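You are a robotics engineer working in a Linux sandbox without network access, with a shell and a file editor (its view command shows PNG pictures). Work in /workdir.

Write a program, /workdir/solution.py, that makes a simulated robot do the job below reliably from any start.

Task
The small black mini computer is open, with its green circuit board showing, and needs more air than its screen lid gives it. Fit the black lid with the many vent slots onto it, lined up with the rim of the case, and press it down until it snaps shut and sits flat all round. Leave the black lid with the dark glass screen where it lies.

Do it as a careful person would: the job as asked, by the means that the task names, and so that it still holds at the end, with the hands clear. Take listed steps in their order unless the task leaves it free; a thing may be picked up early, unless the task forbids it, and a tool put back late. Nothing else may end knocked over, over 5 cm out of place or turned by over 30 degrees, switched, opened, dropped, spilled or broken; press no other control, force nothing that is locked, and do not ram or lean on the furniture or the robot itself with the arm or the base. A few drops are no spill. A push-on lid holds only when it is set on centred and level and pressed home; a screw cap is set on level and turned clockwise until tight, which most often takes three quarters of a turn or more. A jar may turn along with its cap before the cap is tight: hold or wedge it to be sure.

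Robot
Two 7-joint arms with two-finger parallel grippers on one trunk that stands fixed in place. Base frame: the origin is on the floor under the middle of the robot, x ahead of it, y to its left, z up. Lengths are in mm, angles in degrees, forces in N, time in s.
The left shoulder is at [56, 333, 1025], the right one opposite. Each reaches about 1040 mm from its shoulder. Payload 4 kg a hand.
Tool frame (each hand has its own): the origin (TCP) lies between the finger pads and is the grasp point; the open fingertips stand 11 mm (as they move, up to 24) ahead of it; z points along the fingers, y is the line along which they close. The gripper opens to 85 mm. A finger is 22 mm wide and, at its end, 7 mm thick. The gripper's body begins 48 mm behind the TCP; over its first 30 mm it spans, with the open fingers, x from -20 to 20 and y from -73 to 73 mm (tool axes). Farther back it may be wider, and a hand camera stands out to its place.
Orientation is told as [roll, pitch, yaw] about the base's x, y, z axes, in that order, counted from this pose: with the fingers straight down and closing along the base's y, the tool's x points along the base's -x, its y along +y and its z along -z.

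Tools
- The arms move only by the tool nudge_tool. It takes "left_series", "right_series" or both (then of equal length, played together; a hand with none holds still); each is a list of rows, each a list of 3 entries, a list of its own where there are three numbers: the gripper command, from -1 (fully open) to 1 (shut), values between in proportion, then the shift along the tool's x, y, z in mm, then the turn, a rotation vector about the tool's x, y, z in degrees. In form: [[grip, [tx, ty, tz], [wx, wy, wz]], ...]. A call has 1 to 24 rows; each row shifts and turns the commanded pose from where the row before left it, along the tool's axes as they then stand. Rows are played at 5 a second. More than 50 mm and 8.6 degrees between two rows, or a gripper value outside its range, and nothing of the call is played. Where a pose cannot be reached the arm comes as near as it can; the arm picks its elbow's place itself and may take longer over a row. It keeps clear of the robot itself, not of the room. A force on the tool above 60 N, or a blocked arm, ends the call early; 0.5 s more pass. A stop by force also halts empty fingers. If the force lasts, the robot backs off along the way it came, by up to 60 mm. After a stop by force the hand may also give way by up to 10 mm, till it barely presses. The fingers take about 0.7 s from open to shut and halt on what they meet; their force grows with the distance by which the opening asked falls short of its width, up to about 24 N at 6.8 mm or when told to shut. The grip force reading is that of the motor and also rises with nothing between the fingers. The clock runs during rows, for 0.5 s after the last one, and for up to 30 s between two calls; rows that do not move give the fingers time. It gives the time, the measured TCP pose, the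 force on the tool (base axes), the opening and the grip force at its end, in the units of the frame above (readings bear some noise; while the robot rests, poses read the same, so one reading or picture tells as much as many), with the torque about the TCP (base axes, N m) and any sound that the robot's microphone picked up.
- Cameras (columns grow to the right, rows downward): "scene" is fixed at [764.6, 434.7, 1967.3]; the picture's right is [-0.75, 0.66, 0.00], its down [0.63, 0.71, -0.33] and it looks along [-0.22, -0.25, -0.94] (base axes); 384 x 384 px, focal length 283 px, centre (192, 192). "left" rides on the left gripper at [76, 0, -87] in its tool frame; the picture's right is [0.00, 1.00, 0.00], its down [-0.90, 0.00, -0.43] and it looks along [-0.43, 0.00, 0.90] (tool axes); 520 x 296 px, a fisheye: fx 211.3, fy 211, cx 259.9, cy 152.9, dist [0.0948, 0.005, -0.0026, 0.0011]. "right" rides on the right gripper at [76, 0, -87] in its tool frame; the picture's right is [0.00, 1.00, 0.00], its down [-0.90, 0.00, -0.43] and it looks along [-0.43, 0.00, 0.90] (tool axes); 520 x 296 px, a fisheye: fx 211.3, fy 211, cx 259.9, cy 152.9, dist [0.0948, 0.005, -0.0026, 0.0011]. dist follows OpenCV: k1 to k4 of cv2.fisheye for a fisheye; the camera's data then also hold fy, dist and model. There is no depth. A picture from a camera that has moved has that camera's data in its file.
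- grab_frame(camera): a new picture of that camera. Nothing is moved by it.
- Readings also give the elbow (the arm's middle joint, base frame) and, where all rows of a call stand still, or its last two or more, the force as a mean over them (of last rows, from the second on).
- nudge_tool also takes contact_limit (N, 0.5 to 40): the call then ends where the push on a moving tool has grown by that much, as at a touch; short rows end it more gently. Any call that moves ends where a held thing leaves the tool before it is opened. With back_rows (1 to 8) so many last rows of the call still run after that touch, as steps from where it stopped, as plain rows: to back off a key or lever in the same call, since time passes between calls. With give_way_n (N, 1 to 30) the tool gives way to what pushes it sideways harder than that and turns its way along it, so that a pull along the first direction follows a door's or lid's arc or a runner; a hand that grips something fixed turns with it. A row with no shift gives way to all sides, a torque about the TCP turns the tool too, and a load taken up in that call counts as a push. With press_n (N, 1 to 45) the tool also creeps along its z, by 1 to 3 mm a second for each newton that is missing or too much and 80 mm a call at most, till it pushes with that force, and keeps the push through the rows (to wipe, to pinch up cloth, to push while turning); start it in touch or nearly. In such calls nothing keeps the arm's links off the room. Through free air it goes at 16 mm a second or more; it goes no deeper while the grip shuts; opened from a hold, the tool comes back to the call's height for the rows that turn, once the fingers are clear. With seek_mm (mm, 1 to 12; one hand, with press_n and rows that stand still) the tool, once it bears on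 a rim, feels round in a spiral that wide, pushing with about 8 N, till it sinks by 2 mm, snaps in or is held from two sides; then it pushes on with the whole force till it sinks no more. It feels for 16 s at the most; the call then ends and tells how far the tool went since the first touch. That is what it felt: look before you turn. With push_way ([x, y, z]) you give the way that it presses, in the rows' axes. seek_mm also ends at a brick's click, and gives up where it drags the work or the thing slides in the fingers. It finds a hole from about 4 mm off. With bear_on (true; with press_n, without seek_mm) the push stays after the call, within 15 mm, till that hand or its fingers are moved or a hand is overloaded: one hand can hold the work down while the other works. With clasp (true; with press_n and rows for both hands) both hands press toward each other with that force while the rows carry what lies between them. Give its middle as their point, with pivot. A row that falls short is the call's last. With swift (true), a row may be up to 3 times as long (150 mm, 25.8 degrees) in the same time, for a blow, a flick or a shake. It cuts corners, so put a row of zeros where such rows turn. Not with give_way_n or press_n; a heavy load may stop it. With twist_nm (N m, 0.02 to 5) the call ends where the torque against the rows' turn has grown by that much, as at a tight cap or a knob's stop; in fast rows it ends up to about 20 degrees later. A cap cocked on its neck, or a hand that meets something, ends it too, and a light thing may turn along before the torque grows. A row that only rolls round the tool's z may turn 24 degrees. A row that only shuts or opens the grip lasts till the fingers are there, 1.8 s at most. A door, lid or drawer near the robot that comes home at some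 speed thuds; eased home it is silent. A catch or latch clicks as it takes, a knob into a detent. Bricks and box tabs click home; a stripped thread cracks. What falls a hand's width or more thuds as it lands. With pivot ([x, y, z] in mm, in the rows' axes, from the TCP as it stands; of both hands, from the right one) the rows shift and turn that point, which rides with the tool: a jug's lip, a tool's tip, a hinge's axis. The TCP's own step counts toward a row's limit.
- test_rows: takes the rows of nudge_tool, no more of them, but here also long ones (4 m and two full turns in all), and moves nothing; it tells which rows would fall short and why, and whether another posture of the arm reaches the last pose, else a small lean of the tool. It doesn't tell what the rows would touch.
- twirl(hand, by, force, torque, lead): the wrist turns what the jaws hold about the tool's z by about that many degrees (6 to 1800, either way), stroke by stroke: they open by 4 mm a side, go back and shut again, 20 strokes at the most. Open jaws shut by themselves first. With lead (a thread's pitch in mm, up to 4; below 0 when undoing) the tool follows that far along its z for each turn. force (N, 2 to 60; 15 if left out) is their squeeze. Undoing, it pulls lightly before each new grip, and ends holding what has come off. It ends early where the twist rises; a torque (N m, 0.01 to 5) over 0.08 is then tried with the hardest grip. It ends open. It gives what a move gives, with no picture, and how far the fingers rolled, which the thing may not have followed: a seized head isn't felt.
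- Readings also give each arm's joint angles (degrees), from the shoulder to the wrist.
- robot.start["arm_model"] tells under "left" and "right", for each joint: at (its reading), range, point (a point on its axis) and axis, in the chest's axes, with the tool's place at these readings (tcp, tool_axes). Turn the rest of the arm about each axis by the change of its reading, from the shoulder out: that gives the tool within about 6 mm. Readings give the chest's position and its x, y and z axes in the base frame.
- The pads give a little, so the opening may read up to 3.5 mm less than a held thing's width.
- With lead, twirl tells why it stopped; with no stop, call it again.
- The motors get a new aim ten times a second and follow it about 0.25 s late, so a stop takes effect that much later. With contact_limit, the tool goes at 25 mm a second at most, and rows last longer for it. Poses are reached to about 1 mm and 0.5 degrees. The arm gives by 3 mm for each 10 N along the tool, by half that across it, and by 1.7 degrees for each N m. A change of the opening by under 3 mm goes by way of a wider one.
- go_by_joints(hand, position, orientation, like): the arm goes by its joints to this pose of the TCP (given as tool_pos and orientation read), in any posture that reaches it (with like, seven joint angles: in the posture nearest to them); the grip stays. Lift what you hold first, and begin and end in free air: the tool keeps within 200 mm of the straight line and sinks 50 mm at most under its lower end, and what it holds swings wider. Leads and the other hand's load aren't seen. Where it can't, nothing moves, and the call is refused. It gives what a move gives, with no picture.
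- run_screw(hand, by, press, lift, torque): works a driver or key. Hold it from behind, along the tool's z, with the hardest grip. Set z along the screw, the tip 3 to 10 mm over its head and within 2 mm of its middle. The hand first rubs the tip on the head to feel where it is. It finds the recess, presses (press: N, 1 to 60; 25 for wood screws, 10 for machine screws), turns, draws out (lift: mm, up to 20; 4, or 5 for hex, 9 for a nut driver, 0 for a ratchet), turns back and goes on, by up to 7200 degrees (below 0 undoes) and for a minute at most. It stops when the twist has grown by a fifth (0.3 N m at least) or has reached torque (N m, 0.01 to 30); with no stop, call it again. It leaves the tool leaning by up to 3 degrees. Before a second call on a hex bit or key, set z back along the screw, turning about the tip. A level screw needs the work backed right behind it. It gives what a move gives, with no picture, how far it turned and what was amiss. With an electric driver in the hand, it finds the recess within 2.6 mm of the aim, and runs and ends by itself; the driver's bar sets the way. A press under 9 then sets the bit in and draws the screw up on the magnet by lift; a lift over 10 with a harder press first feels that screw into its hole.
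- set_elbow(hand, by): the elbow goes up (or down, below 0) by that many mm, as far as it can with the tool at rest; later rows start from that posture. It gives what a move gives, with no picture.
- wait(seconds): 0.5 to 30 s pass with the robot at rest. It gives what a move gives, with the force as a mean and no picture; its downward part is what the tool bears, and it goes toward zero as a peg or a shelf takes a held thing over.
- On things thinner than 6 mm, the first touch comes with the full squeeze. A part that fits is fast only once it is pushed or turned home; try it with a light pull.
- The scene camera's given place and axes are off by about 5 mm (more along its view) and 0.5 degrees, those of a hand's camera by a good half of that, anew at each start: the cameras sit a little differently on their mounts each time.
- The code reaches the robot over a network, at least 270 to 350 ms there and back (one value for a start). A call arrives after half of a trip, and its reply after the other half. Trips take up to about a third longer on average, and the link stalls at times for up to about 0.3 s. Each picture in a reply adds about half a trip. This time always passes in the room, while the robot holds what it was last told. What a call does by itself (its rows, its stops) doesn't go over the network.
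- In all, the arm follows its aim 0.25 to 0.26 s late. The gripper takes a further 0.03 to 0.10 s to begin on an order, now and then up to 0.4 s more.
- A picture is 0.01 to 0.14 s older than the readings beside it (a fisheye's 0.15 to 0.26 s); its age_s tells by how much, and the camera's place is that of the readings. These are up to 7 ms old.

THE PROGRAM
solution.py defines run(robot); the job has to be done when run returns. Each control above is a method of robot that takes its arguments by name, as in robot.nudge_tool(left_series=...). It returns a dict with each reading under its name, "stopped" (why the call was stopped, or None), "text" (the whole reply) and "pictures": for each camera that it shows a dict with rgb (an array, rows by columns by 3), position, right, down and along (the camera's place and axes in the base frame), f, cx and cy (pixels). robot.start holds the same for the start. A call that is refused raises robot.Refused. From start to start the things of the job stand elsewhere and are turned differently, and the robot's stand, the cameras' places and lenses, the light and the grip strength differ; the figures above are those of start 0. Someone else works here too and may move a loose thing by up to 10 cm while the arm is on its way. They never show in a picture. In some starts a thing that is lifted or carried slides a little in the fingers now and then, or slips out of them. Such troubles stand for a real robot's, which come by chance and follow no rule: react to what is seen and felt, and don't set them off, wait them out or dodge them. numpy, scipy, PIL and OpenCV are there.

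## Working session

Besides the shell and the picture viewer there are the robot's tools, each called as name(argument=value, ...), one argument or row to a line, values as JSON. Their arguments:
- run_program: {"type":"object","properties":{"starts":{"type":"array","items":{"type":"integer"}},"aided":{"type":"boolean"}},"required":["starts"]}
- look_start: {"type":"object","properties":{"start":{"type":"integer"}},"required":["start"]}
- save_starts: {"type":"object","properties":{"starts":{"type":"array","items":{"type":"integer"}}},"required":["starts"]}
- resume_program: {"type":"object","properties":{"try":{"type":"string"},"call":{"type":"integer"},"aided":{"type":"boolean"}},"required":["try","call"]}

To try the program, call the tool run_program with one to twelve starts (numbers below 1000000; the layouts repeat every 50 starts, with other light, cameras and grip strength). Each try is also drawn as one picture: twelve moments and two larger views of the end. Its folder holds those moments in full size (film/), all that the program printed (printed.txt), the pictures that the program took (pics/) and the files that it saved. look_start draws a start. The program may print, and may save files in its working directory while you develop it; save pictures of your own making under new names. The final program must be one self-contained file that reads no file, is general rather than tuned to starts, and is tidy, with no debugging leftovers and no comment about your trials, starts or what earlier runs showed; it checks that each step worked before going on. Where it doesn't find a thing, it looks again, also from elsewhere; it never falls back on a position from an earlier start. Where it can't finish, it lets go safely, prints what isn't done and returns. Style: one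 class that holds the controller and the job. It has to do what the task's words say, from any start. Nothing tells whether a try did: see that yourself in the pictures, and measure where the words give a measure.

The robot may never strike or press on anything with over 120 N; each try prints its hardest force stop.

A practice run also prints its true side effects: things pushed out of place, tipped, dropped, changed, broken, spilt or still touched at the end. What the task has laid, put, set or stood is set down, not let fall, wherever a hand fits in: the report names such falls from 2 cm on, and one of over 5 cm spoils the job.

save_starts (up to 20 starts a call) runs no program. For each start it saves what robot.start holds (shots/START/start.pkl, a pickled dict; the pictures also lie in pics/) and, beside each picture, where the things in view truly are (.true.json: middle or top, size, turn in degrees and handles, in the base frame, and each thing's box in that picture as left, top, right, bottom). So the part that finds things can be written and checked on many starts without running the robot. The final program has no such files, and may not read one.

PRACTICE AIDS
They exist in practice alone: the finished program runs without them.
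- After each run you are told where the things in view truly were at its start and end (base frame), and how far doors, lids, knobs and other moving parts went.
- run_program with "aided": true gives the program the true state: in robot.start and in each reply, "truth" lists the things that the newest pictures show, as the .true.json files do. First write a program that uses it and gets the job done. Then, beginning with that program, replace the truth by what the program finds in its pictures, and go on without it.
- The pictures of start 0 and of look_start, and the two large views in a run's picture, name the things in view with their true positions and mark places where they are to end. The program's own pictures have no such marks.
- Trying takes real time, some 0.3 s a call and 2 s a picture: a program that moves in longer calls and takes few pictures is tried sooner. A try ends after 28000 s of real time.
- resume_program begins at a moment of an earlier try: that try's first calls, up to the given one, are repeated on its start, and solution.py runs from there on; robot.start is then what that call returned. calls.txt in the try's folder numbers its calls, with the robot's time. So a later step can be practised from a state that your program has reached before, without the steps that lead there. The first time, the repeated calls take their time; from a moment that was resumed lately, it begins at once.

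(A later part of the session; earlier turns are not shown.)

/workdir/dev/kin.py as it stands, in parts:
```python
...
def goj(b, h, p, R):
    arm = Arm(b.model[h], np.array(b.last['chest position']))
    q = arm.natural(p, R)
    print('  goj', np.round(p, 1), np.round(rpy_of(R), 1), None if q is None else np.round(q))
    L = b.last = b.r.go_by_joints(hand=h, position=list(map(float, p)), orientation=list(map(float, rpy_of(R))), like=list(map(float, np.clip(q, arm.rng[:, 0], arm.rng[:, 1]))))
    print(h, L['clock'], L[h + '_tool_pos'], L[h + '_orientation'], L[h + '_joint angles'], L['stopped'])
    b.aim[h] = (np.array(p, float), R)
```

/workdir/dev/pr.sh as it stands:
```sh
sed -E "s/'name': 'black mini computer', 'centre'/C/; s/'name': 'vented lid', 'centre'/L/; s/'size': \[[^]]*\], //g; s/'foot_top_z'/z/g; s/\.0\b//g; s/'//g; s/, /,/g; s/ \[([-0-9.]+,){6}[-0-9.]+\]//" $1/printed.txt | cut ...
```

```bash
cd /workdir; bash dev/pr.sh runs/006_start6 | grep THING;  bash dev/pr.sh runs/006_start6 | sed -n '/OFFSET/,$p' | grep -v -e '  ->' -e '      stopped' | sed -E 's/ T \[[^]]*\]//; s/stopped in row.*/STOP/'
```

```text
THING black mini computer [593,11,913] [62,88,25] 83 [900,925]
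THING small monitor [884,343,950] [163,55,93] 3 [903,997]
THING wireless dongle [790,259,904] [17,8,33] 1 [900,908]
THING monitor stand [877,349,934] [96,74,68] 3 [900,968]
THING usb microphone [812,255,903] [19,7,24] 2 [900,907]
THING antenna [772,245,902] [5,54,5] -12 [900,905]
THING blue computer board [730,249,909] [56,87,18] -2 [900,918]
THING card adapter [839,261,902] [24,2,32] 0 [900,903]
THING card tray [839,260,901] [33,41,2] 0 [900,902]
THING pot lid [891,257,922] [44,43,6] 0 [919,925]
THING clear pot [891,257,911] [41,40,23] 0 [900,923]
THING video adapter [894,259,907] [18,7,24] 52 [903,910]
THING printed display plug [906,207,904] [20,7,30] -172 [900,907]
OFFSET 0 0 0
right 57.9 [594.1,8.7,955.2] [0.1,0,172.9] F [0,-0.6,-0.9] gap 61.3 38.1 None
   TRUE {C: [593,11,913],yaw: 83,tilt: 0,z: [900,925]} {L: [592,9,938],yaw: -97,tilt: 0,z: [935,940]}
right 59.3 [593.2,9.8,951.1] [0.1,0,172.9] F [0.5,-0.1,-0.3] gap 61.3 37.5 None
right 62.8 [593,10.4,947.2] [0.1,0,172.9] F [1.2,-0.4,1.2] gap 61.3 38.3 STOP
   TRUE {C: [591,11,913],yaw: 83,tilt: 0,z: [900,925]} {L: [591,11,929],yaw: -97,tilt: 0,z: [927,932]}
right 64.2 [592.5,10.2,957] [0.1,0,172.9] F [0.2,-0.4,-0.7] gap 61.3 37.7 None
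   TRUE {C: [591,11,913],yaw: 83,tilt: 0,z: [900,925]} {L: [591,10,939],yaw: -97,tilt: 0,z: [937,942]}
OFFSET 1.5 0 0
right 65.7 [592.3,9.2,955] [0.1,0,172.9] F [-0.1,0.5,0] gap 61.3 37.7 None
   TRUE {C: [591,11,913],yaw: 83,tilt: 0,z: [900,925]} {L: [590,9,937],yaw: -97,tilt: 0,z: [935,940]}
right 67.2 [592.2,9.2,950.9] [0.1,-0.1,172.9] F [0.2,-0.3,-0.2] gap 61.3 37.8 None
right 71.1 [592.4,10.6,946.9] [0.1,0,172.9] F [-0.1,0.5,1.5] gap 61.3 38 STOP
   TRUE {C: [590,11,913],yaw: 83,tilt: 0,z: [900,925]} {L: [590,11,929],yaw: -97,tilt: 0,z: [927,932]}
right 72.6 [592.6,9.6,958.2] [0.1,0,172.9] F [0.3,0.3,-0.8] gap 61.3 37.9 None
   TRUE {C: [590,10,913],yaw: 83,tilt: 0,z: [900,925]} {L: [591,10,941],yaw: -97,tilt: 0,z: [938,943]}
OFFSET 3 0 0
right 74.1 [592.8,8.8,955.8] [0.1,0,172.9] F [-0.5,0.4,-0.8] gap 61.3 37.7 None
   TRUE {C: [590,10,913],yaw: 83,tilt: 0,z: [900,925]} {L: [591,9,938],yaw: -97,tilt: 0,z: [936,941]}
right 75.6 [591.6,9,950.8] [0.1,-0.1,172.9] F [0,0,0.1] gap 61.3 37.3 None
right 79.2 [592.3,9.8,947] [0.1,0,172.9] F [-0.2,0.1,0.8] gap 61.3 37.7 STOP
   TRUE {C: [591,10,913],yaw: 83,tilt: 0,z: [900,925]} {L: [590,10,929],yaw: -97,tilt: 0,z: [927,932]}
right 80.6 [591,9.3,957.6] [0.1,0,172.9] F [0.1,-0.6,-0.5] gap 61.3 38.6 None
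   TRUE {C: [590,10,913],yaw: 83,tilt: 0,z: [900,925]} {L: [589,10,940],yaw: -97,tilt: 0,z: [938,943]}
OFFSET -2 0 0
right 82.2 [587.1,8.9,956] [0.1,0,172.9] F [1.1,-0.2,0.3] gap 61.3 37.9 None
   TRUE {C: [590,10,913],yaw: 83,tilt: 0,z: [900,925]} {L: [585,9,938],yaw: -97,tilt: 0,z: [936,941]}
right 83.6 [587.3,9.9,951.9] [0.1,0,172.9] F [0.4,0.1,-0.1] gap 61.3 38.4 None
right 87.8 [588.5,10,945.6] [0.1,0,172.9] F [-0.2,0.3,0.5] gap 61.3 38.2 STOP
   TRUE {C: [590,10,913],yaw: 83,tilt: 0,z: [900,925]} {L: [587,10,928],yaw: -97,tilt: 0,z: [925,930]}
right 89.5 [588.7,9.4,957.8] [0.1,0,172.9] F [-0.1,-0.4,-0.2] gap 61.3 37.6 None
   TRUE {C: [590,10,913],yaw: 83,tilt: 0,z: [900,925]} {L: [587,10,940],yaw: -97,tilt: 0,z: [938,943]}
OFFSET -4 0 0
right 90.9 [586.2,10,955] [0.1,0,172.9] F [-0.1,-1.1,-0.3] gap 61.3 37.8 None
   TRUE {C: [590,10,913],yaw: 83,tilt: 0,z: [900,925]} {L: [584,10,937],yaw: -97,tilt: 0,z: [935,940]}
right 92.4 [585.5,10.5,950.3] [0.1,0,172.9] F [0.6,-0.1,-0.4] gap 61.3 38 None
right 96.7 [585.2,9.8,945.7] [0.1,0,172.9] F [0.3,-0.9,1.4] gap 61.3 37.5 STOP
   TRUE {C: [590,10,913],yaw: 83,tilt: 0,z: [900,925]} {L: [583,10,928],yaw: -97,tilt: 0,z: [925,930]}
right 98.2 [585.4,9.7,957.3] [0.1,0,172.9] F [0.4,-0.5,0.1] gap 61.3 38.1 None
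   TRUE {C: [590,10,913],yaw: 83,tilt: 0,z: [900,925]} {L: [583,10,940],yaw: -97,tilt: 0,z: [937,942]}
OFFSET 0 1.5 0
right 99.7 [590.2,12.3,955.4] [0,0,172.9] F [0.8,-0.4,0.1] gap 61.3 38 None
   TRUE {C: [590,10,913],yaw: 83,tilt: 0,z: [900,925]} {L: [588,12,937],yaw: -97,tilt: 0,z: [935,940]}
right 101.1 [589.7,12.1,950.8] [0.1,-0.1,172.9] F [0.1,-0.3,0.1] gap 61.3 37.4 None
right 104.8 [590.4,11.4,947.1] [0.1,0,172.9] F [-1,-0.3,0.7] gap 61.3 37.3 STOP
   TRUE {C: [589,11,913],yaw: 83,tilt: 0,z: [900,925]} {L: [589,11,929],yaw: -97,tilt: 0,z: [927,932]}
right 106.2 [589.9,9.9,958.4] [0.1,0,172.9] F [-0.4,-0.5,0.2] gap 61.3 38.1 None
   TRUE {C: [589,11,913],yaw: 83,tilt: 0,z: [900,925]} {L: [588,10,941],yaw: -97,tilt: 0,z: [939,944]}
OFFSET 0 -2.5 0
right 107.7 [589.1,8.4,956.1] [0,0,172.9] F [0.4,-0.5,0.4] gap 61.3 37.5 None
   TRUE {C: [589,11,913],yaw: 83,tilt: 0,z: [900,925]} {L: [587,9,938],yaw: -97,tilt: 0,z: [936,941]}
right 109.4 [589,8.3,951.5] [0.1,-0.1,172.9] F [-0.5,-0.6,-0.4] gap 61.3 37.9 None
right 113.1 [589.3,8.8,947] [0.1,0,172.9] F [-0.3,-0.2,0.5] gap 61.3 38.6 STOP
   TRUE {C: [589,11,913],yaw: 83,tilt: 0,z: [900,925]} {L: [587,9,929],yaw: -97,tilt: 0,z: [927,932]}
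right 114.5 [589.1,8,957.7] [0.1,0,172.9] F [-0.1,0.3,0.3] gap 61.3 37.8 None
   TRUE {C: [589,11,913],yaw: 83,tilt: 0,z: [900,925]} {L: [587,8,940],yaw: -97,tilt: 0,z: [938,943]}
OFFSET 0 4 0
right 116 [589.1,15.5,955] [0.1,0,172.9] F [0.6,0,-0.6] gap 61.3 37.8 None
   TRUE {C: [589,11,913],yaw: 83,tilt: 0,z: [900,925]} {L: [587,16,937],yaw: -97,tilt: 0,z: [935,940]}
right 117.5 [588.8,14.5,950.6] [0.1,-0.1,172.9] F [0,-0.3,-1] gap 61.3 38.2 None
right 122 [588.9,15.5,945.6] [0.1,0,172.9] F [0.1,-0.6,0.1] gap 61.3 38.3 STOP
   TRUE {C: [589,11,913],yaw: 83,tilt: 0,z: [900,925]} {L: [587,16,928],yaw: -97,tilt: 0,z: [925,930]}
right 123.4 [589.7,15,957.2] [0.1,-0.1,172.9] F [-0.1,0.6,-1] gap 61.3 38.4 None
   TRUE {C: [589,11,913],yaw: 83,tilt: 0,z: [900,925]} {L: [588,15,940],yaw: -97,tilt: 0,z: [937,943]}
OFFSET 0 0 3
right 124.9 [590,11,954.5] [0.1,0,176] F [-0.9,1.7,-0.1] gap 61.3 38.3 None
   TRUE {C: [589,11,913],yaw: 83,tilt: 0,z: [900,925]} {L: [588,11,937],yaw: -94,tilt: 0,z: [935,940]}
right 126.4 [589.8,11.1,951.5] [0.1,0,176] F [-0.7,0.8,0.3] gap 61.3 37.6 None
right 129.9 [588.8,10.3,947.1] [0.1,0,176] F [0.5,-0.3,1.6] gap 61.3 37.9 STOP
   TRUE {C: [587,11,913],yaw: 83,tilt: 0,z: [900,925]} {L: [587,11,929],yaw: -94,tilt: 0,z: [927,932]}
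right 131.3 [588.7,9.6,957] [0.1,0,176] F [-0.4,1.1,-0.5] gap 61.3 38.1 None
   TRUE {C: [587,11,913],yaw: 83,tilt: 0,z: [900,925]} {L: [587,10,939],yaw: -94,tilt: 0,z: [937,942]}
OFFSET 0 0 -6
right 133 [586.2,9.9,954.6] [0.1,0,167] F [-0.4,0.3,0] gap 61.3 38.4 None
   TRUE {C: [587,11,913],yaw: 83,tilt: 0,z: [900,925]} {L: [585,10,937],yaw: -103,tilt: 0,z: [934,939]}
right 134.5 [586.4,9.8,950.6] [0.1,0,167.1] F [-0.6,0,-0.4] gap 61.3 37.9 None
right 138.2 [587.3,10.9,947.2] [0.1,0,167.1] F [-0.5,-0.9,1.4] gap 61.3 38.3 STOP
   TRUE {C: [585,11,913],yaw: 83,tilt: 0,z: [900,925]} {L: [585,11,929],yaw: -103,tilt: 0,z: [927,932]}
right 139.7 [587,10.5,957.9] [0.1,0,167] F [-0.1,-1.6,-0.4] gap 61.3 37.7 None
   TRUE {C: [585,11,913],yaw: 83,tilt: 0,z: [900,925]} {L: [585,11,940],yaw: -103,tilt: 0,z: [938,943]}
```

```bash
cd /workdir; cat > dev/vis.py <<'E'
from collections import namedtuple
import cv2, numpy as np
from scipy.ndimage import map_coordinates, gaussian_filter1d
from scipy.optimize import least_squares
from scipy.spatial.transform import Rotation

COUNTER = 900.0
LID = np.array([61.2, 88.0, 5.2])
CASE = np.array([61.6, 88.0, 25.3])
Box = namedtuple('Box', 'centre axes size')
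View = namedtuple('View', 'rgb grey position axes focal middle dist blind')

def turn(v): return Rotation.from_rotvec(v, degrees=True).as_matrix()
def flat_box(size, x, y, yaw, foot=COUNTER):
    return Box(np.array([x, y, foot + size[2] / 2]), turn([0, 0, yaw]), size)
def yaw_of(axes): return np.degrees(np.arctan2(axes[1, 0], axes[0, 0]))
def tip_ahead(gap): return np.sqrt(57.15 ** 2 - (gap / 2 - 4.9) ** 2) - 32.2

def gripper_boxes(p, R, gap):
    tip = tip_ahead(gap)
    parts = [([0, 0, -75], [48, 150, 60])]
    for side in (-1, 1):
        parts.append(([0, side * (gap / 2 + 7), tip - 20], [23, 14, 40]))
        parts.append(([0, side * (gap / 2 + 12), tip - 55], [40, 44, 40]))
    return [Box(p + R @ np.array(c), R, np.array(s, float)) for c, s in parts]

def make_view(pic, blind=()):
    rgb = np.asarray(pic['rgb'], np.float32)
    grey = rgb.mean(2)
    lo, hi = np.percentile(grey, [80, 95])
    rgb = rgb / np.maximum(rgb[(grey >= lo) & (grey <= hi)].mean(0), 1)
    u, _, vt = np.linalg.svd(np.array([pic['right'], pic['down'], pic['along']], float).T)
    return View(rgb, rgb.mean(2), np.array(pic['position'], float), u @ vt,
                np.array([pic['f'], pic.get('fy', pic['f'])]), np.array([pic['cx'], pic['cy']]) - 0.5, pic.get('dist'), list(blind))

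def remount(view, mount):
    return view._replace(position=view.position + view.axes @ mount[:3], axes=view.axes @ turn(mount[3:6]))

def project(view, points):
    c = (points - view.position) @ view.axes
    if view.dist is None:
        return view.middle + view.focal * c[..., :2] / c[..., 2:]
    r = np.hypot(c[..., 0], c[..., 1]) + 1e-9
    a = np.arctan2(r, c[..., 2])
    bent = a * np.polyval(np.r_[view.dist[::-1], 1.0], a * a)
    return view.middle + view.focal * c[..., :2] * (bent / r)[..., None]

def visible(view, points, others=(), margin=4.0):
    uv = project(view, points)
    h, w = view.grey.shape
    seen = (uv[..., 0] > 3) & (uv[..., 0] < w - 4) & (uv[..., 1] > 3) & (uv[..., 1] < h - 4)
    if view.dist is not None:
        seen &= np.linalg.norm(uv - view.middle, axis=-1) < 0.48 * w
    for box in list(view.blind) + list(others):
        eye = (view.position - box.centre) @ box.axes
        ray = (points - view.position) @ box.axes + 1e-9
        a, b = (-box.size / 2 - margin - eye) / ray, (box.size / 2 + margin - eye) / ray
        enter, leave = np.minimum(a, b).max(-1), np.maximum(a, b).min(-1)
        seen &= (enter > leave) | (leave < 0)
    return seen

def outline(box, eye):
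    local = (eye - box.centre) @ box.axes
    half = box.size / 2
    pts, dirs = [], []
    for k in range(3):
        i, j = (k + 1) % 3, (k + 2) % 3
        span = half[k] - 4
        if span <= 0: continue
        for si in (-1, 1):
            for sj in (-1, 1):
                if (si * local[i] > half[i]) != (sj * local[j] > half[j]):
                    p = np.zeros((int(span) + 1, 3))
                    inset = CORNER if k == 2 else 0
                    p[:, i], p[:, j], p[:, k] = si * (half[i] - inset), sj * (half[j] - inset), np.linspace(-span, span, len(p))
                    pts.append(p); dirs.append(np.tile(np.eye(3)[k], (len(p), 1)))
    return np.vstack(pts), np.vstack(dirs)
CORNER = 0.5
Edges = namedtuple('Edges', 'points pixels normals total')
def find_edges(view, box, reach, others=()):
    local, dirs = outline(box, view.position)
    pts = box.centre + local @ box.axes.T
    seen = visible(view, pts, others)
    local, dirs, pts = local[seen], dirs[seen], pts[seen]
    uv = project(view, pts)
    along = project(view, pts + dirs @ box.axes.T) - uv
    along /= np.linalg.norm(along, axis=1)[:, None] + 1e-9
    n = along[:, ::-1] * [1, -1]
    n *= np.sign(((uv - project(view, box.centre)) * n).sum(1))[:, None]
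    width = max(0.8, reach / 5)
    s = np.arange(-reach - 3 * width, reach + 3 * width + 0.1, 0.25)
    at = uv[:, None, None] + s[None, :, None, None] * n[:, None, None] + np.array([-1, 0, 1.])[None, None, :, None] * along[:, None, None]
    prof = map_coordinates(view.grey, [at[..., 1], at[..., 0]], order=1, mode='nearest').mean(2)
    slope = gaussian_filter1d(prof, width * 4, axis=1, order=1) * 4 * np.hypot(width, 1.0) * 2.5
    inner = np.abs(s) <= reach
    k = np.argmax(np.where(inner, slope * (1 - 0.3 * (s / reach) ** 2), -1), axis=1)
    r = np.arange(len(k))
    for _ in range(4):
        k = np.clip(k + (slope[r, k + 1] > slope[r, k]) - (slope[r, k - 1] > slope[r, k]), 1, len(s) - 2)
    a, b, c = slope[r, k - 1], slope[r, k], slope[r, k + 1]
    off = s[k] + 0.125 * np.clip((a - c) / np.minimum(a - 2 * b + c, -1e-9), -1, 1)
    ok = (b > 0.12) & (np.abs(off) < reach)
    return Edges(local[ok], (uv + off[:, None] * n)[ok], n[ok], len(k))

def edge_errors(view, box, e):
    return ((e.pixels - project(view, box.centre + e.points @ box.axes.T)) * e.normals).sum(1)

def moved(box, d):
    return box._replace(centre=box.centre + box.axes @ d[:3], axes=box.axes @ turn(d[3:6]))
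E
cat > dev/load.py <<'E'
import pickle,glob,sys
sys.path.insert(0,'/workdir/dev')
from vis import *
R0=np.diag([-1.,1,-1])
def load(f):
    d=pickle.load(open(f,'rb')); cam=list(d['pictures'])[0]; L=d['last']
    blind=[]
    if cam!='scene':
        p=np.array(L[cam+'_tool_pos']); R=Rotation.from_euler('xyz',L[cam+'_orientation'],degrees=True).as_matrix()@R0
        blind=gripper_boxes(p,R,L[cam+'_finger_gap'])
    return make_view(d['pictures'][cam],blind), {t['name']:t for t in d.get('truth',[])}, L
E
cat > /tmp/c.py <<'E'
import sys; sys.path.insert(0,'/workdir/dev')
from load import *
np.set_printoptions(precision=2,suppress=True,linewidth=160)
fs=sorted(glob.glob('runs/006_start6/snap*.pkl'))
vs=[load(f) for f in fs[2:9]]
def bundle(vs,size,xyw,mount=None,free_mount=True):
    m0=np.zeros(6) if mount is None else mount
    x=np.r_[m0,0,xyw,size]
    def parts(x): return x[:6],x[6],flat_box(x[10:13],*x[7:10])
    for reach in (10,5,2.5,2.5):
        m,b,box=parts(x)
        es=[find_edges(remount(v[0],m),box,reach) for v in vs]; s0=box.size.copy()
        def res(x):
            m,b,box=parts(x)
            return np.concatenate([edge_errors(remount(v[0],m),box,e._replace(points=e.points*box.size/s0))-b for v,e in zip(vs,es)]+[(m-m0)/np.array([3,3,3,.3,.3,.3])*(0.3 if free_mount else 300)])
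        x=least_squares(res,x,loss='soft_l1',f_scale=0.3).x
    m,b,box=parts(x)
    print('mount',m,'bias',round(b,2),'pose',x[7:10],'size',x[10:])
    for v,e in zip(vs,es):
        r=edge_errors(remount(v[0],m),box,e)-b
        if len(r): print('   ',len(r),e.total,round(r.mean(),2),round(r.std(),2),round(np.median(abs(r)),2))
    return m
m=bundle(vs,LID,[730,-150,0])
vs2=[load(f) for f in fs[2:12]]
bundle(vs2,CASE,[593,11,83],m,False)
fs=sorted(glob.glob('runs/004_start19/snap*.pkl'))
vs=[load(f) for f in fs[1:6]]; print(vs[0][1]['black mini computer'],vs[-1][1]['black mini computer'])
c=vs[0][1]['black mini computer']
m=bundle(vs,CASE,c['centre'][:2]+[c['yaw']])
vs=[load(f) for f in fs[6:9]+sorted(glob.glob('runs/003_start19/snap*.pkl'))[:9]]
m=bundle(vs,LID,[730,-200,0])
vs=[load(f) for f in fs[1:6]]
bundle(vs,CASE,c['centre'][:2]+[c['yaw']],m,False)
# mask check
ims=[]
for f in (fs[6],fs[11],sorted(glob.glob('runs/005_start6/snap*.pkl'))[13], fs[22]):
    v=load(f)[0]
    a,b=np.meshgrid(np.linspace(-3,3,500),np.linspace(-1.2,1.2,200))
    P=v.position+np.stack([a,b,np.ones_like(a)],-1)@v.axes.T*300
    uv=project(v,P)[~visible(v,P)].round().astype(int)
    im=(np.clip(v.rgb,0,1)**0.6*255).astype(np.uint8)[:,:,::-1].copy()
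    uv=uv[(uv[:,0]>=0)&(uv[:,0]<520)&(uv[:,1]>=0)&(uv[:,1]<296)]
    im[uv[:,1],uv[:,0],1]//=2;im[uv[:,1],uv[:,0],2]=200; ims.append(im)
cv2.imwrite('/tmp/m.png',np.vstack([np.hstack(ims[:2]),np.hstack(ims[2:])]))
E
python3 /tmp/c.py
```

```text
mount [-1.81 -2.55 -0.65 -0.09  0.16  0.36] bias -0.99 pose [ 729.52 -148.62   -0.19] size [62.8  90.15  5.11]
    140 140 -0.13 0.17 0.09
    127 127 -0.0 0.17 0.1
    140 140 0.09 0.14 0.12
    140 140 0.12 0.21 0.2
    140 140 -0.0 0.17 0.14
    140 140 -0.12 0.26 0.22
    82 83 0.01 0.43 0.3
mount [-1.81 -2.55 -0.65 -0.09  0.16  0.36] bias 0.05 pose [592.96  13.15  83.17] size [61.95 88.08 25.73]
    1 1 -1.08 0.0 1.08
    138 158 -0.28 0.2 0.3
{'name': 'black mini computer', 'centre': [540.0, -47.0, 913.0], 'size': [62.0, 88.0, 25.0], 'yaw': 77.0, 'tilt': 0, 'foot_top_z': [900.0, 925.0]} {'name': 'black mini computer', 'centre': [540.0, -47.0, 913.0], 'size': [62.0, 88.0, 25.0], 'yaw': 77.0, 'tilt': 0, 'foot_top_z': [900.0, 925.0]}
mount [-0.45  0.76  2.18  0.12 -0.26  0.11] bias -1.9 pose [540.14 -45.37  76.82] size [61.47 87.1  26.62]
    154 154 -0.09 0.39 0.22
    81 84 -0.27 0.34 0.24
    28 49 0.16 0.59 0.18
    79 140 -0.01 0.45 0.14
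    84 91 0.02 0.46 0.25
mount [-0.66 -1.53 -0.8  -0.44 -0.06 -0.27] bias 0.3 pose [ 728.62 -199.5     0.13] size [60.56 87.28  3.64]
    134 134 -0.04 0.22 0.17
    134 134 0.1 0.21 0.11
    106 107 0.16 0.32 0.2
    134 134 -0.02 0.09 0.05
    116 116 -0.08 0.12 0.14
    134 134 0.06 0.23 0.16
    132 132 0.08 0.16 0.08
    114 114 -0.02 0.1 0.08
    105 105 -0.04 0.09 0.06
    107 107 -0.05 0.08 0.07
    108 108 0.0 0.13 0.08
    107 107 -0.03 0.11 0.08
mount [-0.66 -1.53 -0.8  -0.44 -0.06 -0.27] bias -0.88 pose [538.75 -46.11  77.2 ] size [61.45 88.52 25.47]
    154 154 0.12 0.47 0.22
    86 86 -0.18 0.38 0.23
    29 51 0.26 0.51 0.32
    118 140 -0.28 0.61 0.42
    88 96 -0.2 0.86 0.59
```

View /tmp/m.png

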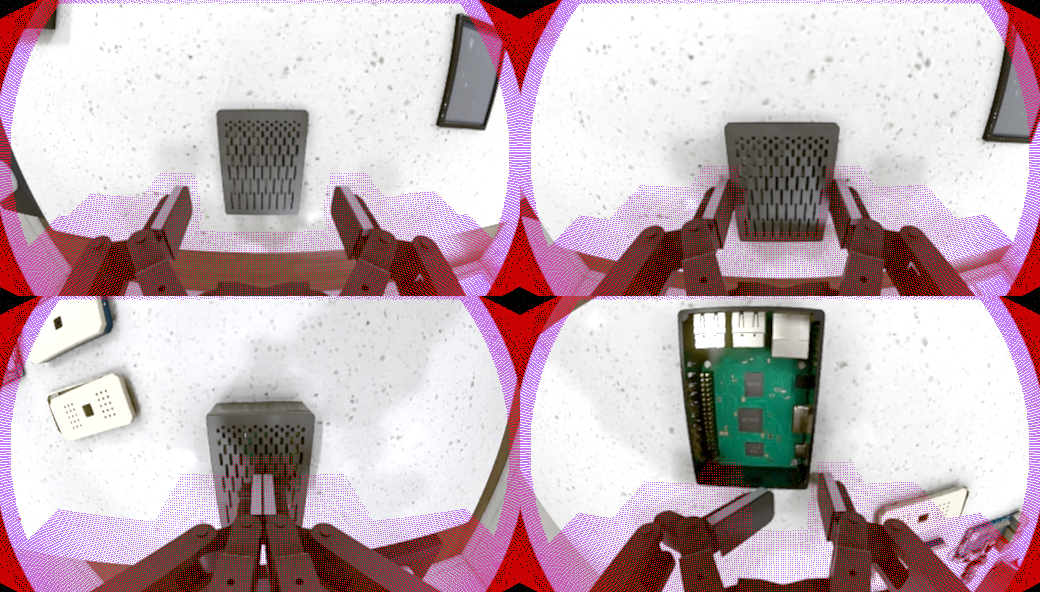

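```bash
cd /workdir; cat > /tmp/d.py <<'E'
import sys; sys.path.insert(0,'/workdir/dev')
from load import *
np.set_printoptions(precision=2,suppress=True,linewidth=160)
for run in ('004_start19','005_start6','006_start6'):
  print(run)
  for f in sorted(glob.glob(f'runs/{run}/snap*right.pkl'))[:22]:
    v,t,L=load(f)
    p=np.array(L['right_tool_pos']); R=Rotation.from_euler('xyz',L['right_orientation'],degrees=True).as_matrix()@R0
    if 'vented lid' in t and 59<L['right_finger_gap']<62.6 or (run[2]=='6' and 'vented lid' in t):
        l=t['vented lid']
        print(f[-16:-10],p,L['right_orientation'],L['right_finger_gap'],l['centre'],l['yaw'],'in tool',(l['centre']-p)@R,'cam',(v.position-p)@R)
E
python3 /tmp/d.py
```

```text
004_start19
snap10 [ 730.3 -200.1  919.6] [0.0, 0.1, -89.9] 62.5 [730.0, -200.0, 902.0] 0.0 in tool [ 0.07 -0.3  17.6 ] cam [ 76.55  -1.57 -86.87]
snap11 [ 730.3 -200.1  919.8] [0.0, 0.1, -89.9] 60.7 [730.0, -200.0, 903.0] 0.0 in tool [ 0.07 -0.3  16.8 ] cam [ 76.55  -1.47 -86.97]
snap12 [ 719.6 -200.2  959.6] [0.0, 0.1, -89.9] 60.7 [720.0, -200.0, 942.0] 0.0 in tool [ 0.17  0.4  17.6 ] cam [ 76.75  -1.07 -86.47]
snap13 [ 521.5  -48.7 1100.3] [0.1, -0.1, -90.1] 60.7 [521.0, -48.0, 1082.0] 0.0 in tool [ 0.73 -0.53 18.3 ] cam [ 76.65  -1.58 -86.14]
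snap14 [ 520.4   79.3 1100.6] [-0.7, 75.2, -91.0] 60.7 [520.0, 96.0, 1096.0] 0.0 in tool [-0.18 -0.48 17.32] cam [ 76.54  -1.74 -86.12]
005_start6
snap02 [ 730.7 -150.4  920.5] [-0.1, 0.1, -90.3] 60.9 [731.0, -150.0, 903.0] 0.0 in tool [ 0.37  0.33 17.5 ] cam [ 78.05  -0.36 -86.96]
snap03 [ 730.7 -150.   959.5] [0.2, 0.1, -90.1] 60.9 [731.0, -150.0, 941.0] 0.0 in tool [-0.03  0.24 18.5 ] cam [ 77.75  -0.33 -86.77]
snap04 [ 600.  -109.1  961.1] [0.2, -0.2, -149.8] 60.9 [600.0, -109.0, 943.0] -60.0 in tool [ 0.11 -0.15 18.1 ] cam [ 77.09  -1.86 -87.08]
snap05 [594.6   7.9 958.1] [-0.1, -0.1, 173.1] 60.9 [594.0, 8.0, 941.0] -97.0 in tool [-0.58  0.   17.1 ] cam [ 75.43  -1.54 -87.73]
snap06 [591.4  11.6 950.9] [-0.2, 0.3, 172.7] 60.9 [592.0, 11.0, 932.0] -97.0 in tool [ 0.57  0.58 18.9 ] cam [ 76.52  -1.48 -86.2 ]
snap07 [594.1  12.1 948.2] [-0.2, -0.3, 173.3] 60.9 [594.0, 12.0, 930.0] -97.0 in tool [ 0.01  0.17 18.2 ] cam [ 75.45  -1.27 -86.89]
snap08 [594.   11.3 947.5] [-0.1, -0.3, 173.3] 60.9 [594.0, 11.0, 929.0] -97.0 in tool [ 0.13  0.33 18.5 ] cam [ 75.41  -1.51 -86.69]
snap09 [593.8  11.3 947.3] [-0.2, -0.1, 173.3] 60.9 [594.0, 11.0, 929.0] -97.0 in tool [ 0.27  0.34 18.3 ] cam [ 75.61  -1.65 -86.73]
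snap10 [594.4  11.6 947.2] [-0.2, 0.0, 173.3] 60.9 [594.0, 12.0, 929.0] -97.0 in tool [-0.44 -0.29 18.2 ] cam [ 75.57  -1.53 -86.7 ]
006_start6
snap02 [ 699.6 -200.1  980.3] [0.2, 0.0, -89.9] 85.2 [730.0, -150.0, 902.0] 0.0 in tool [50.05 30.21 78.41] cam [ 77.8    0.14 -86.2 ]
snap03 [ 715.6 -149.7  945.4] [0.1, 0.0, -29.8] 85.2 [730.0, -150.0, 902.0] 0.0 in tool [-12.64   6.82  43.41] cam [ 77.36   1.02 -86.5 ]
snap04 [ 715.1 -149.7  944.9] [-0.1, 0.0, 179.8] 85.2 [730.0, -150.0, 902.0] 0.0 in tool [14.9   0.32 42.9 ] cam [ 75.99  -1.82 -87.3 ]
snap05 [ 715.3 -149.2  944.9] [0.0, 0.0, 90.1] 85.2 [730.0, -150.0, 902.0] 0.0 in tool [  0.83 -14.7   42.9 ] cam [ 75.     0.33 -86.9 ]
snap06 [ 714.8 -150.7  944.3] [-0.2, -0.1, -179.9] 85.2 [730.0, -150.0, 902.0] 0.0 in tool [15.28 -0.53 42.28] cam [ 75.65  -1.57 -87.23]
snap07 [ 715.9 -149.6  945.1] [0.1, 0.0, -89.9] 85.2 [730.0, -150.0, 902.0] 0.0 in tool [-0.42 14.02 43.12] cam [ 78.1   -0.61 -86.1 ]
snap08 [ 730.9 -148.5  925.3] [0.0, -0.1, -90.1] 72.7 [730.0, -150.0, 902.0] 0.0 in tool [-1.46 -0.9  23.3 ] cam [ 77.75  -0.64 -86.74]
snap09 [ 731.  -148.6  920.3] [0.1, 0.0, -90.1] 61.3 [731.0, -150.0, 902.0] 0.0 in tool [-1.4  -0.03 18.3 ] cam [ 78.2   -0.48 -86.8 ]
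snap10 [ 730.4 -149.5  940.3] [0.2, 0.0, -90.1] 61.3 [730.0, -151.0, 922.0] 0.0 in tool [-1.5  -0.46 18.3 ] cam [ 78.1   -0.54 -86.3 ]
snap11 [ 600.4 -109.9  958.1] [0.0, 0.0, -149.9] 61.3 [599.0, -111.0, 940.0] -60.0 in tool [-1.76  0.25 18.1 ] cam [ 76.97  -1.38 -87.2 ]
snap12 [594.3   8.  960.2] [0.1, 0.0, 173.3] 61.3 [592.0, 9.0, 942.0] -97.0 in tool [-2.4  -0.76 18.2 ] cam [ 75.36  -2.06 -86.3 ]
snap13 [594.1   8.7 955.2] [0.1, 0.0, 172.9] 61.3 [592.0, 9.0, 938.0] -97.0 in tool [-2.12 -0.07 17.2 ] cam [ 75.9   -1.34 -86.9 ]
snap14 [593.   10.4 947.2] [0.1, 0.0, 172.9] 61.3 [591.0, 11.0, 929.0] -97.0 in tool [-2.06 -0.38 18.2 ] cam [ 75.59  -1.4  -86.8 ]
snap15 [592.5  10.2 957. ] [0.1, 0.0, 172.9] 61.3 [591.0, 10.0, 939.0] -97.0 in tool [-1.46  0.35 18.  ] cam [ 75.6  -1.3 -87. ]
snap16 [592.3   9.2 955. ] [0.1, 0.0, 172.9] 61.3 [590.0, 9.0, 937.0] -97.0 in tool [-2.26  0.45 18.  ] cam [ 75.69  -1.42 -86.7 ]
snap17 [592.4  10.6 946.9] [0.1, 0.0, 172.9] 61.3 [590.0, 11.0, 929.0] -97.0 in tool [-2.43 -0.13 17.9 ] cam [ 75.5   -1.29 -86.9 ]
snap18 [592.6   9.6 958.2] [0.1, 0.0, 172.9] 61.3 [591.0, 10.0, 941.0] -97.0 in tool [-1.64 -0.23 17.2 ] cam [ 75.98  -1.45 -87.1 ]
snap19 [592.8   8.8 955.8] [0.1, 0.0, 172.9] 61.3 [591.0, 9.0, 938.0] -97.0 in tool [-1.81 -0.01 17.8 ] cam [ 75.6  -1.3 -87. ]
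snap20 [592.3   9.8 947. ] [0.1, 0.0, 172.9] 61.3 [590.0, 10.0, 929.0] -97.0 in tool [-2.31  0.05 18.  ] cam [ 75.67  -1.51 -87.1 ]
snap21 [591.    9.3 957.6] [0.1, 0.0, 172.9] 61.3 [589.0, 10.0, 940.0] -97.0 in tool [-2.07 -0.48 17.6 ] cam [ 76.2   -1.38 -87.  ]
snap22 [587.1   8.9 956. ] [0.1, 0.0, 172.9] 61.3 [585.0, 9.0, 938.0] -97.0 in tool [-2.1   0.13 18.  ] cam [ 75.79  -1.43 -86.9 ]
snap23 [588.5  10.  945.6] [0.1, 0.0, 172.9] 61.3 [587.0, 10.0, 928.0] -97.0 in tool [-1.49  0.15 17.6 ] cam [ 75.67  -1.51 -86.9 ]
```

```bash
cd /workdir; cat > /tmp/e.py <<'E'
import sys; sys.path.insert(0,'/workdir/dev')
from load import *
np.set_printoptions(precision=2,suppress=True,linewidth=160)
a=np.radians(25.5)
A=np.array([[0,1,0],[-np.cos(a),0,-np.sin(a)],[-np.sin(a),0,np.cos(a)]]).T
def pose(L,h='right'): return np.array(L[h+'_tool_pos']), Rotation.from_euler('xyz',L[h+'_orientation'],degrees=True).as_matrix()@R0
for run in ('003_start19','004_start19','005_start6','006_start6'):
    D=[]
    for f in sorted(glob.glob(f'runs/{run}/snap*right.pkl')):
        v,t,L=load(f); D.append((v,)+pose(L))
    def res(x): return np.array([v.position-p-R@x[:3]-x[3:] for v,p,R in D])
    x=least_squares(lambda x:np.r_[res(x).ravel(),x[3:]*0.01],np.zeros(6),loss='soft_l1',f_scale=.3).x
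    print(run,'pos',x,res(x).std(0))
    def res(x): return np.array([Rotation.from_matrix((turn(x[3:])@R@A@turn(x[:3])).T@v.axes).as_rotvec(degrees=True) for v,p,R in D])
    x=least_squares(lambda x:np.r_[res(x).ravel(),x[3:]*0.01],np.zeros(6)).x
    print('   rot',x,res(x).std(0))
C=[];W=[]
for s in range(20):
    d=pickle.load(open(f'shots/{s}/start.pkl','rb'))
    for h in ('left','right'):
        p,R=pose(d,h); v=make_view(d['pictures'][h])
        C.append((v.position-p)@R); W.append(Rotation.from_matrix((R@A).T@v.axes).as_rotvec(degrees=True))
        if s<4: print(s,h,C[-1],W[-1],v.focal,v.middle,v.dist)
print(np.mean(C,0),np.std(C,0),np.mean(W,0),np.std(W,0))
E
python3 /tmp/e.py
```

```text
003_start19 pos [ 76.87   0.19 -86.3   -0.8    0.27   0.58] [0.2  0.18 0.28]
   rot [-0.03  0.06 -0.01 -0.03  0.08 -0.06] [0.04 0.06 0.03]
004_start19 pos [ 76.34   0.05 -86.49  -1.49   0.24   0.36] [0.21 0.18 0.31]
   rot [-0.   -0.   -0.    0.03  0.05 -0.02] [0.05 0.05 0.07]
005_start6 pos [ 76.31   0.03 -87.78  -0.51   1.63  -0.88] [0.24 0.16 0.28]
   rot [ 0.02  0.62 -1.28 -0.    0.05 -1.41] [0.04 0.04 0.05]
006_start6 pos [ 76.38  -0.03 -71.64  -0.49   1.53  15.26] [0.24 0.21 0.33]
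   rot [ 0.02  1.04 -2.25 -0.03  0.06 -2.49] [0.03 0.05 0.05]
0 left [ 76.3   0.7 -87.4] [-0.01 -0.05  0.  ] [211.3 211. ] [259.4 152.4] [ 0.09  0.01 -0.    0.  ]
0 right [ 74.9   0.7 -87. ] [-0.01 -0.05  0.02] [211.3 211. ] [259.4 152.4] [ 0.09  0.01 -0.    0.  ]
1 left [ 76.7  -0.3 -87.3] [ 0.08  0.02 -0.05] [211.3 211. ] [259.4 152.4] [ 0.09  0.01 -0.    0.  ]
1 right [ 76.75   1.6  -87.03] [ 0.1  -0.01 -0.02] [211.3 211. ] [259.4 152.4] [ 0.09  0.01 -0.    0.  ]
2 left [ 76.8   0.  -87.5] [ 0.1  -0.08 -0.06] [211.3 211. ] [259.4 152.4] [ 0.09  0.01 -0.    0.  ]
2 right [ 77.3   1.  -86.8] [ 0.1  -0.07 -0.06] [211.3 211. ] [259.4 152.4] [ 0.09  0.01 -0.    0.  ]
3 left [ 75.4   0.2 -86.5] [ 0.07 -0.08 -0.11] [211.3 211. ] [259.4 152.4] [ 0.09  0.01 -0.    0.  ]
3 right [ 75.5  -1.  -86.9] [ 0.08 -0.06 -0.1 ] [211.3 211. ] [259.4 152.4] [ 0.09  0.01 -0.    0.  ]
[ 76.38   0.02 -87.08] [0.81 0.81 0.35] [ 0.02 -0.01  0.01] [0.05 0.04 0.06]
```

```bash
cd /workdir; cat > /tmp/f.py <<'E'
exec(open('/tmp/e.py').read().split('for run in')[0])
def bundle(vs,size,xyw,free_size=False,mount=None,show=False):
    m0=np.zeros(6) if mount is None else mount
    x=np.r_[m0,0,xyw,size]
    def parts(x): return x[:6],x[6],flat_box(x[10:13],*x[7:10])
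    for reach in (10,5,2.5,2.5):
        m,b,box=parts(x)
        es=[find_edges(remount(v,m),box,reach) for v in vs]; s0=box.size.copy()
        def res(x):
            m,b,box=parts(x)
            return np.concatenate([edge_errors(remount(v,m),box,e._replace(points=e.points*box.size/s0))-b for v,e in zip(vs,es)]+[(m-m0)/np.array([2,2,2,.3,.3,.3])*(1 if mount is None else 300),(x[10:]-size)*(0.1 if free_size else 300)])
        x=least_squares(res,x,loss='soft_l1',f_scale=0.5).x
    m,b,box=parts(x)
    rs=[edge_errors(remount(v,m),box,e)-b for v,e in zip(vs,es)]
    print('  mount',m,'bias',round(b,2),'pose',x[7:10],'size',x[10:],'med',np.median(abs(np.concatenate(rs))).round(3))
    return m
def get(fs,mode,e):
    out=[]
    for f in fs:
        v,t,L=load(f); p,R=pose(L)
        out.append(v._replace(position=p+R@[76.35,0,-87],axes=R@A) if mode=='tool' else v._replace(position=v.position-e) if mode=='cam' else v)
    return out
f6=sorted(glob.glob('runs/006_start6/snap*.pkl')); f4=sorted(glob.glob('runs/004_start19/snap*.pkl')); f3=sorted(glob.glob('runs/003_start19/snap*.pkl'));f5=sorted(glob.glob('runs/005_start6/snap*.pkl'))
for mode in ('given','tool','cam'):
    print(mode)
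    e=np.array([-.5,1.55,0])
    bundle(get(f6[2:9]+f5[:2],mode,e),LID,[730,-150,0])
    bundle(get(f6[2:9]+f5[:2],mode,e),LID,[730,-150,0],True)
    e=np.array([-1.49,.24,0])
    m=bundle(get(f4[6:9]+f3[:9],mode,e),LID,[730,-200,0])
    bundle(get(f4[6:9]+f3[:9],mode,e),LID,[730,-200,0],True)
    bundle(get(f4[1:6],mode,e),CASE,[540,-47,77])
    bundle(get(f4[1:6],mode,e),CASE,[540,-47,77],True,m)
    bundle(get(f4[:1]+f3[:9],mode,e),CASE,[599,-20,80],True,m)
E
python3 /tmp/f.py
```

```text
given
  mount [-2.54 -2.34  0.28 -0.1   0.42  0.13] bias -0.12 pose [ 729.41 -148.52    0.1 ] size [61.2 88.   5.2] med 0.223
  mount [-2.05 -2.57  0.23 -0.1   0.24  0.17] bias -0.49 pose [ 729.46 -148.56    0.01] size [61.92 89.13  4.69] med 0.175
  mount [-0.54 -1.75 -1.75 -0.63 -0.08 -0.22] bias -0.33 pose [ 728.71 -199.5     0.07] size [61.2 88.   5.2] med 0.121
  mount [-0.65 -1.45 -0.75 -0.41 -0.07 -0.26] bias 0.3 pose [ 728.61 -199.53    0.12] size [60.56 87.27  3.62] med 0.098
  mount [-0.12 -0.53  0.27 -0.14 -0.32 -0.04] bias -0.93 pose [539.07 -45.9   76.93] size [61.6 88.  25.3] med 0.179
  mount [-0.54 -1.75 -1.75 -0.63 -0.08 -0.22] bias -1.46 pose [538.59 -46.07  77.12] size [62.29 89.37 26.24] med 0.289
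  mount [-0.54 -1.75 -1.75 -0.63 -0.08 -0.22] bias -0.59 pose [597.41 -19.76  80.58] size [61.8  88.04 26.05] med 0.185
tool
  mount [-1.03 -2.3   0.52 -0.02 -0.18  0.4 ] bias -0.15 pose [ 730.11 -150.14   -0.33] size [61.2 88.   5.2] med 0.145
  mount [-1.26 -2.07  1.88  0.28 -0.11  0.27] bias -0.03 pose [ 730.12 -150.11   -0.19] size [61.4  88.3   3.16] med 0.142
  mount [-0.53 -2.09 -1.43 -0.72 -0.09 -0.12] bias -0.31 pose [ 730.32 -199.79   -0.02] size [61.2 88.   5.2] med 0.161
  mount [-0.55 -2.02 -1.17 -0.65 -0.09 -0.13] bias -0.1 pose [ 730.3  -199.82   -0.  ] size [60.99 87.87  4.65] med 0.152
  mount [ 0.27 -0.24  1.24 -0.04 -0.4  -0.07] bias -1.23 pose [540.84 -45.94  76.94] size [61.6 88.  25.3] med 0.269
  mount [-0.53 -2.09 -1.43 -0.72 -0.09 -0.12] bias -1.45 pose [539.88 -46.37  77.02] size [62.88 89.46 25.75] med 0.227
  mount [-0.53 -2.09 -1.43 -0.72 -0.09 -0.12] bias -0.53 pose [599.23 -20.2   80.58] size [61.61 87.78 25.86] med 0.241
cam
  mount [-2.55 -2.35  0.28 -0.11  0.42  0.13] bias -0.12 pose [ 729.91 -150.08    0.09] size [61.2 88.   5.2] med 0.22
  mount [-2.03 -2.58  0.2  -0.11  0.23  0.17] bias -0.5 pose [ 729.96 -150.11    0.  ] size [61.92 89.13  4.72] med 0.174
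  mount [-0.5  -1.75 -1.73 -0.63 -0.09 -0.22] bias -0.33 pose [ 730.19 -199.74    0.06] size [61.2 88.   5.2] med 0.122
  mount [-0.66 -1.45 -0.74 -0.41 -0.06 -0.26] bias 0.3 pose [ 730.1  -199.77    0.12] size [60.55 87.26  3.61] med 0.099
  mount [ 0.07 -0.5   0.69 -0.13 -0.39 -0.04] bias -1.14 pose [540.72 -46.03  76.91] size [61.6 88.  25.3] med 0.238
  mount [-0.5  -1.75 -1.73 -0.63 -0.09 -0.22] bias -1.45 pose [540.09 -46.27  77.12] size [62.18 89.32 26.29] med 0.275
  mount [-0.5  -1.75 -1.73 -0.63 -0.09 -0.22] bias -0.53 pose [598.91 -20.    80.57] size [61.74 87.95 25.95] med 0.182
```

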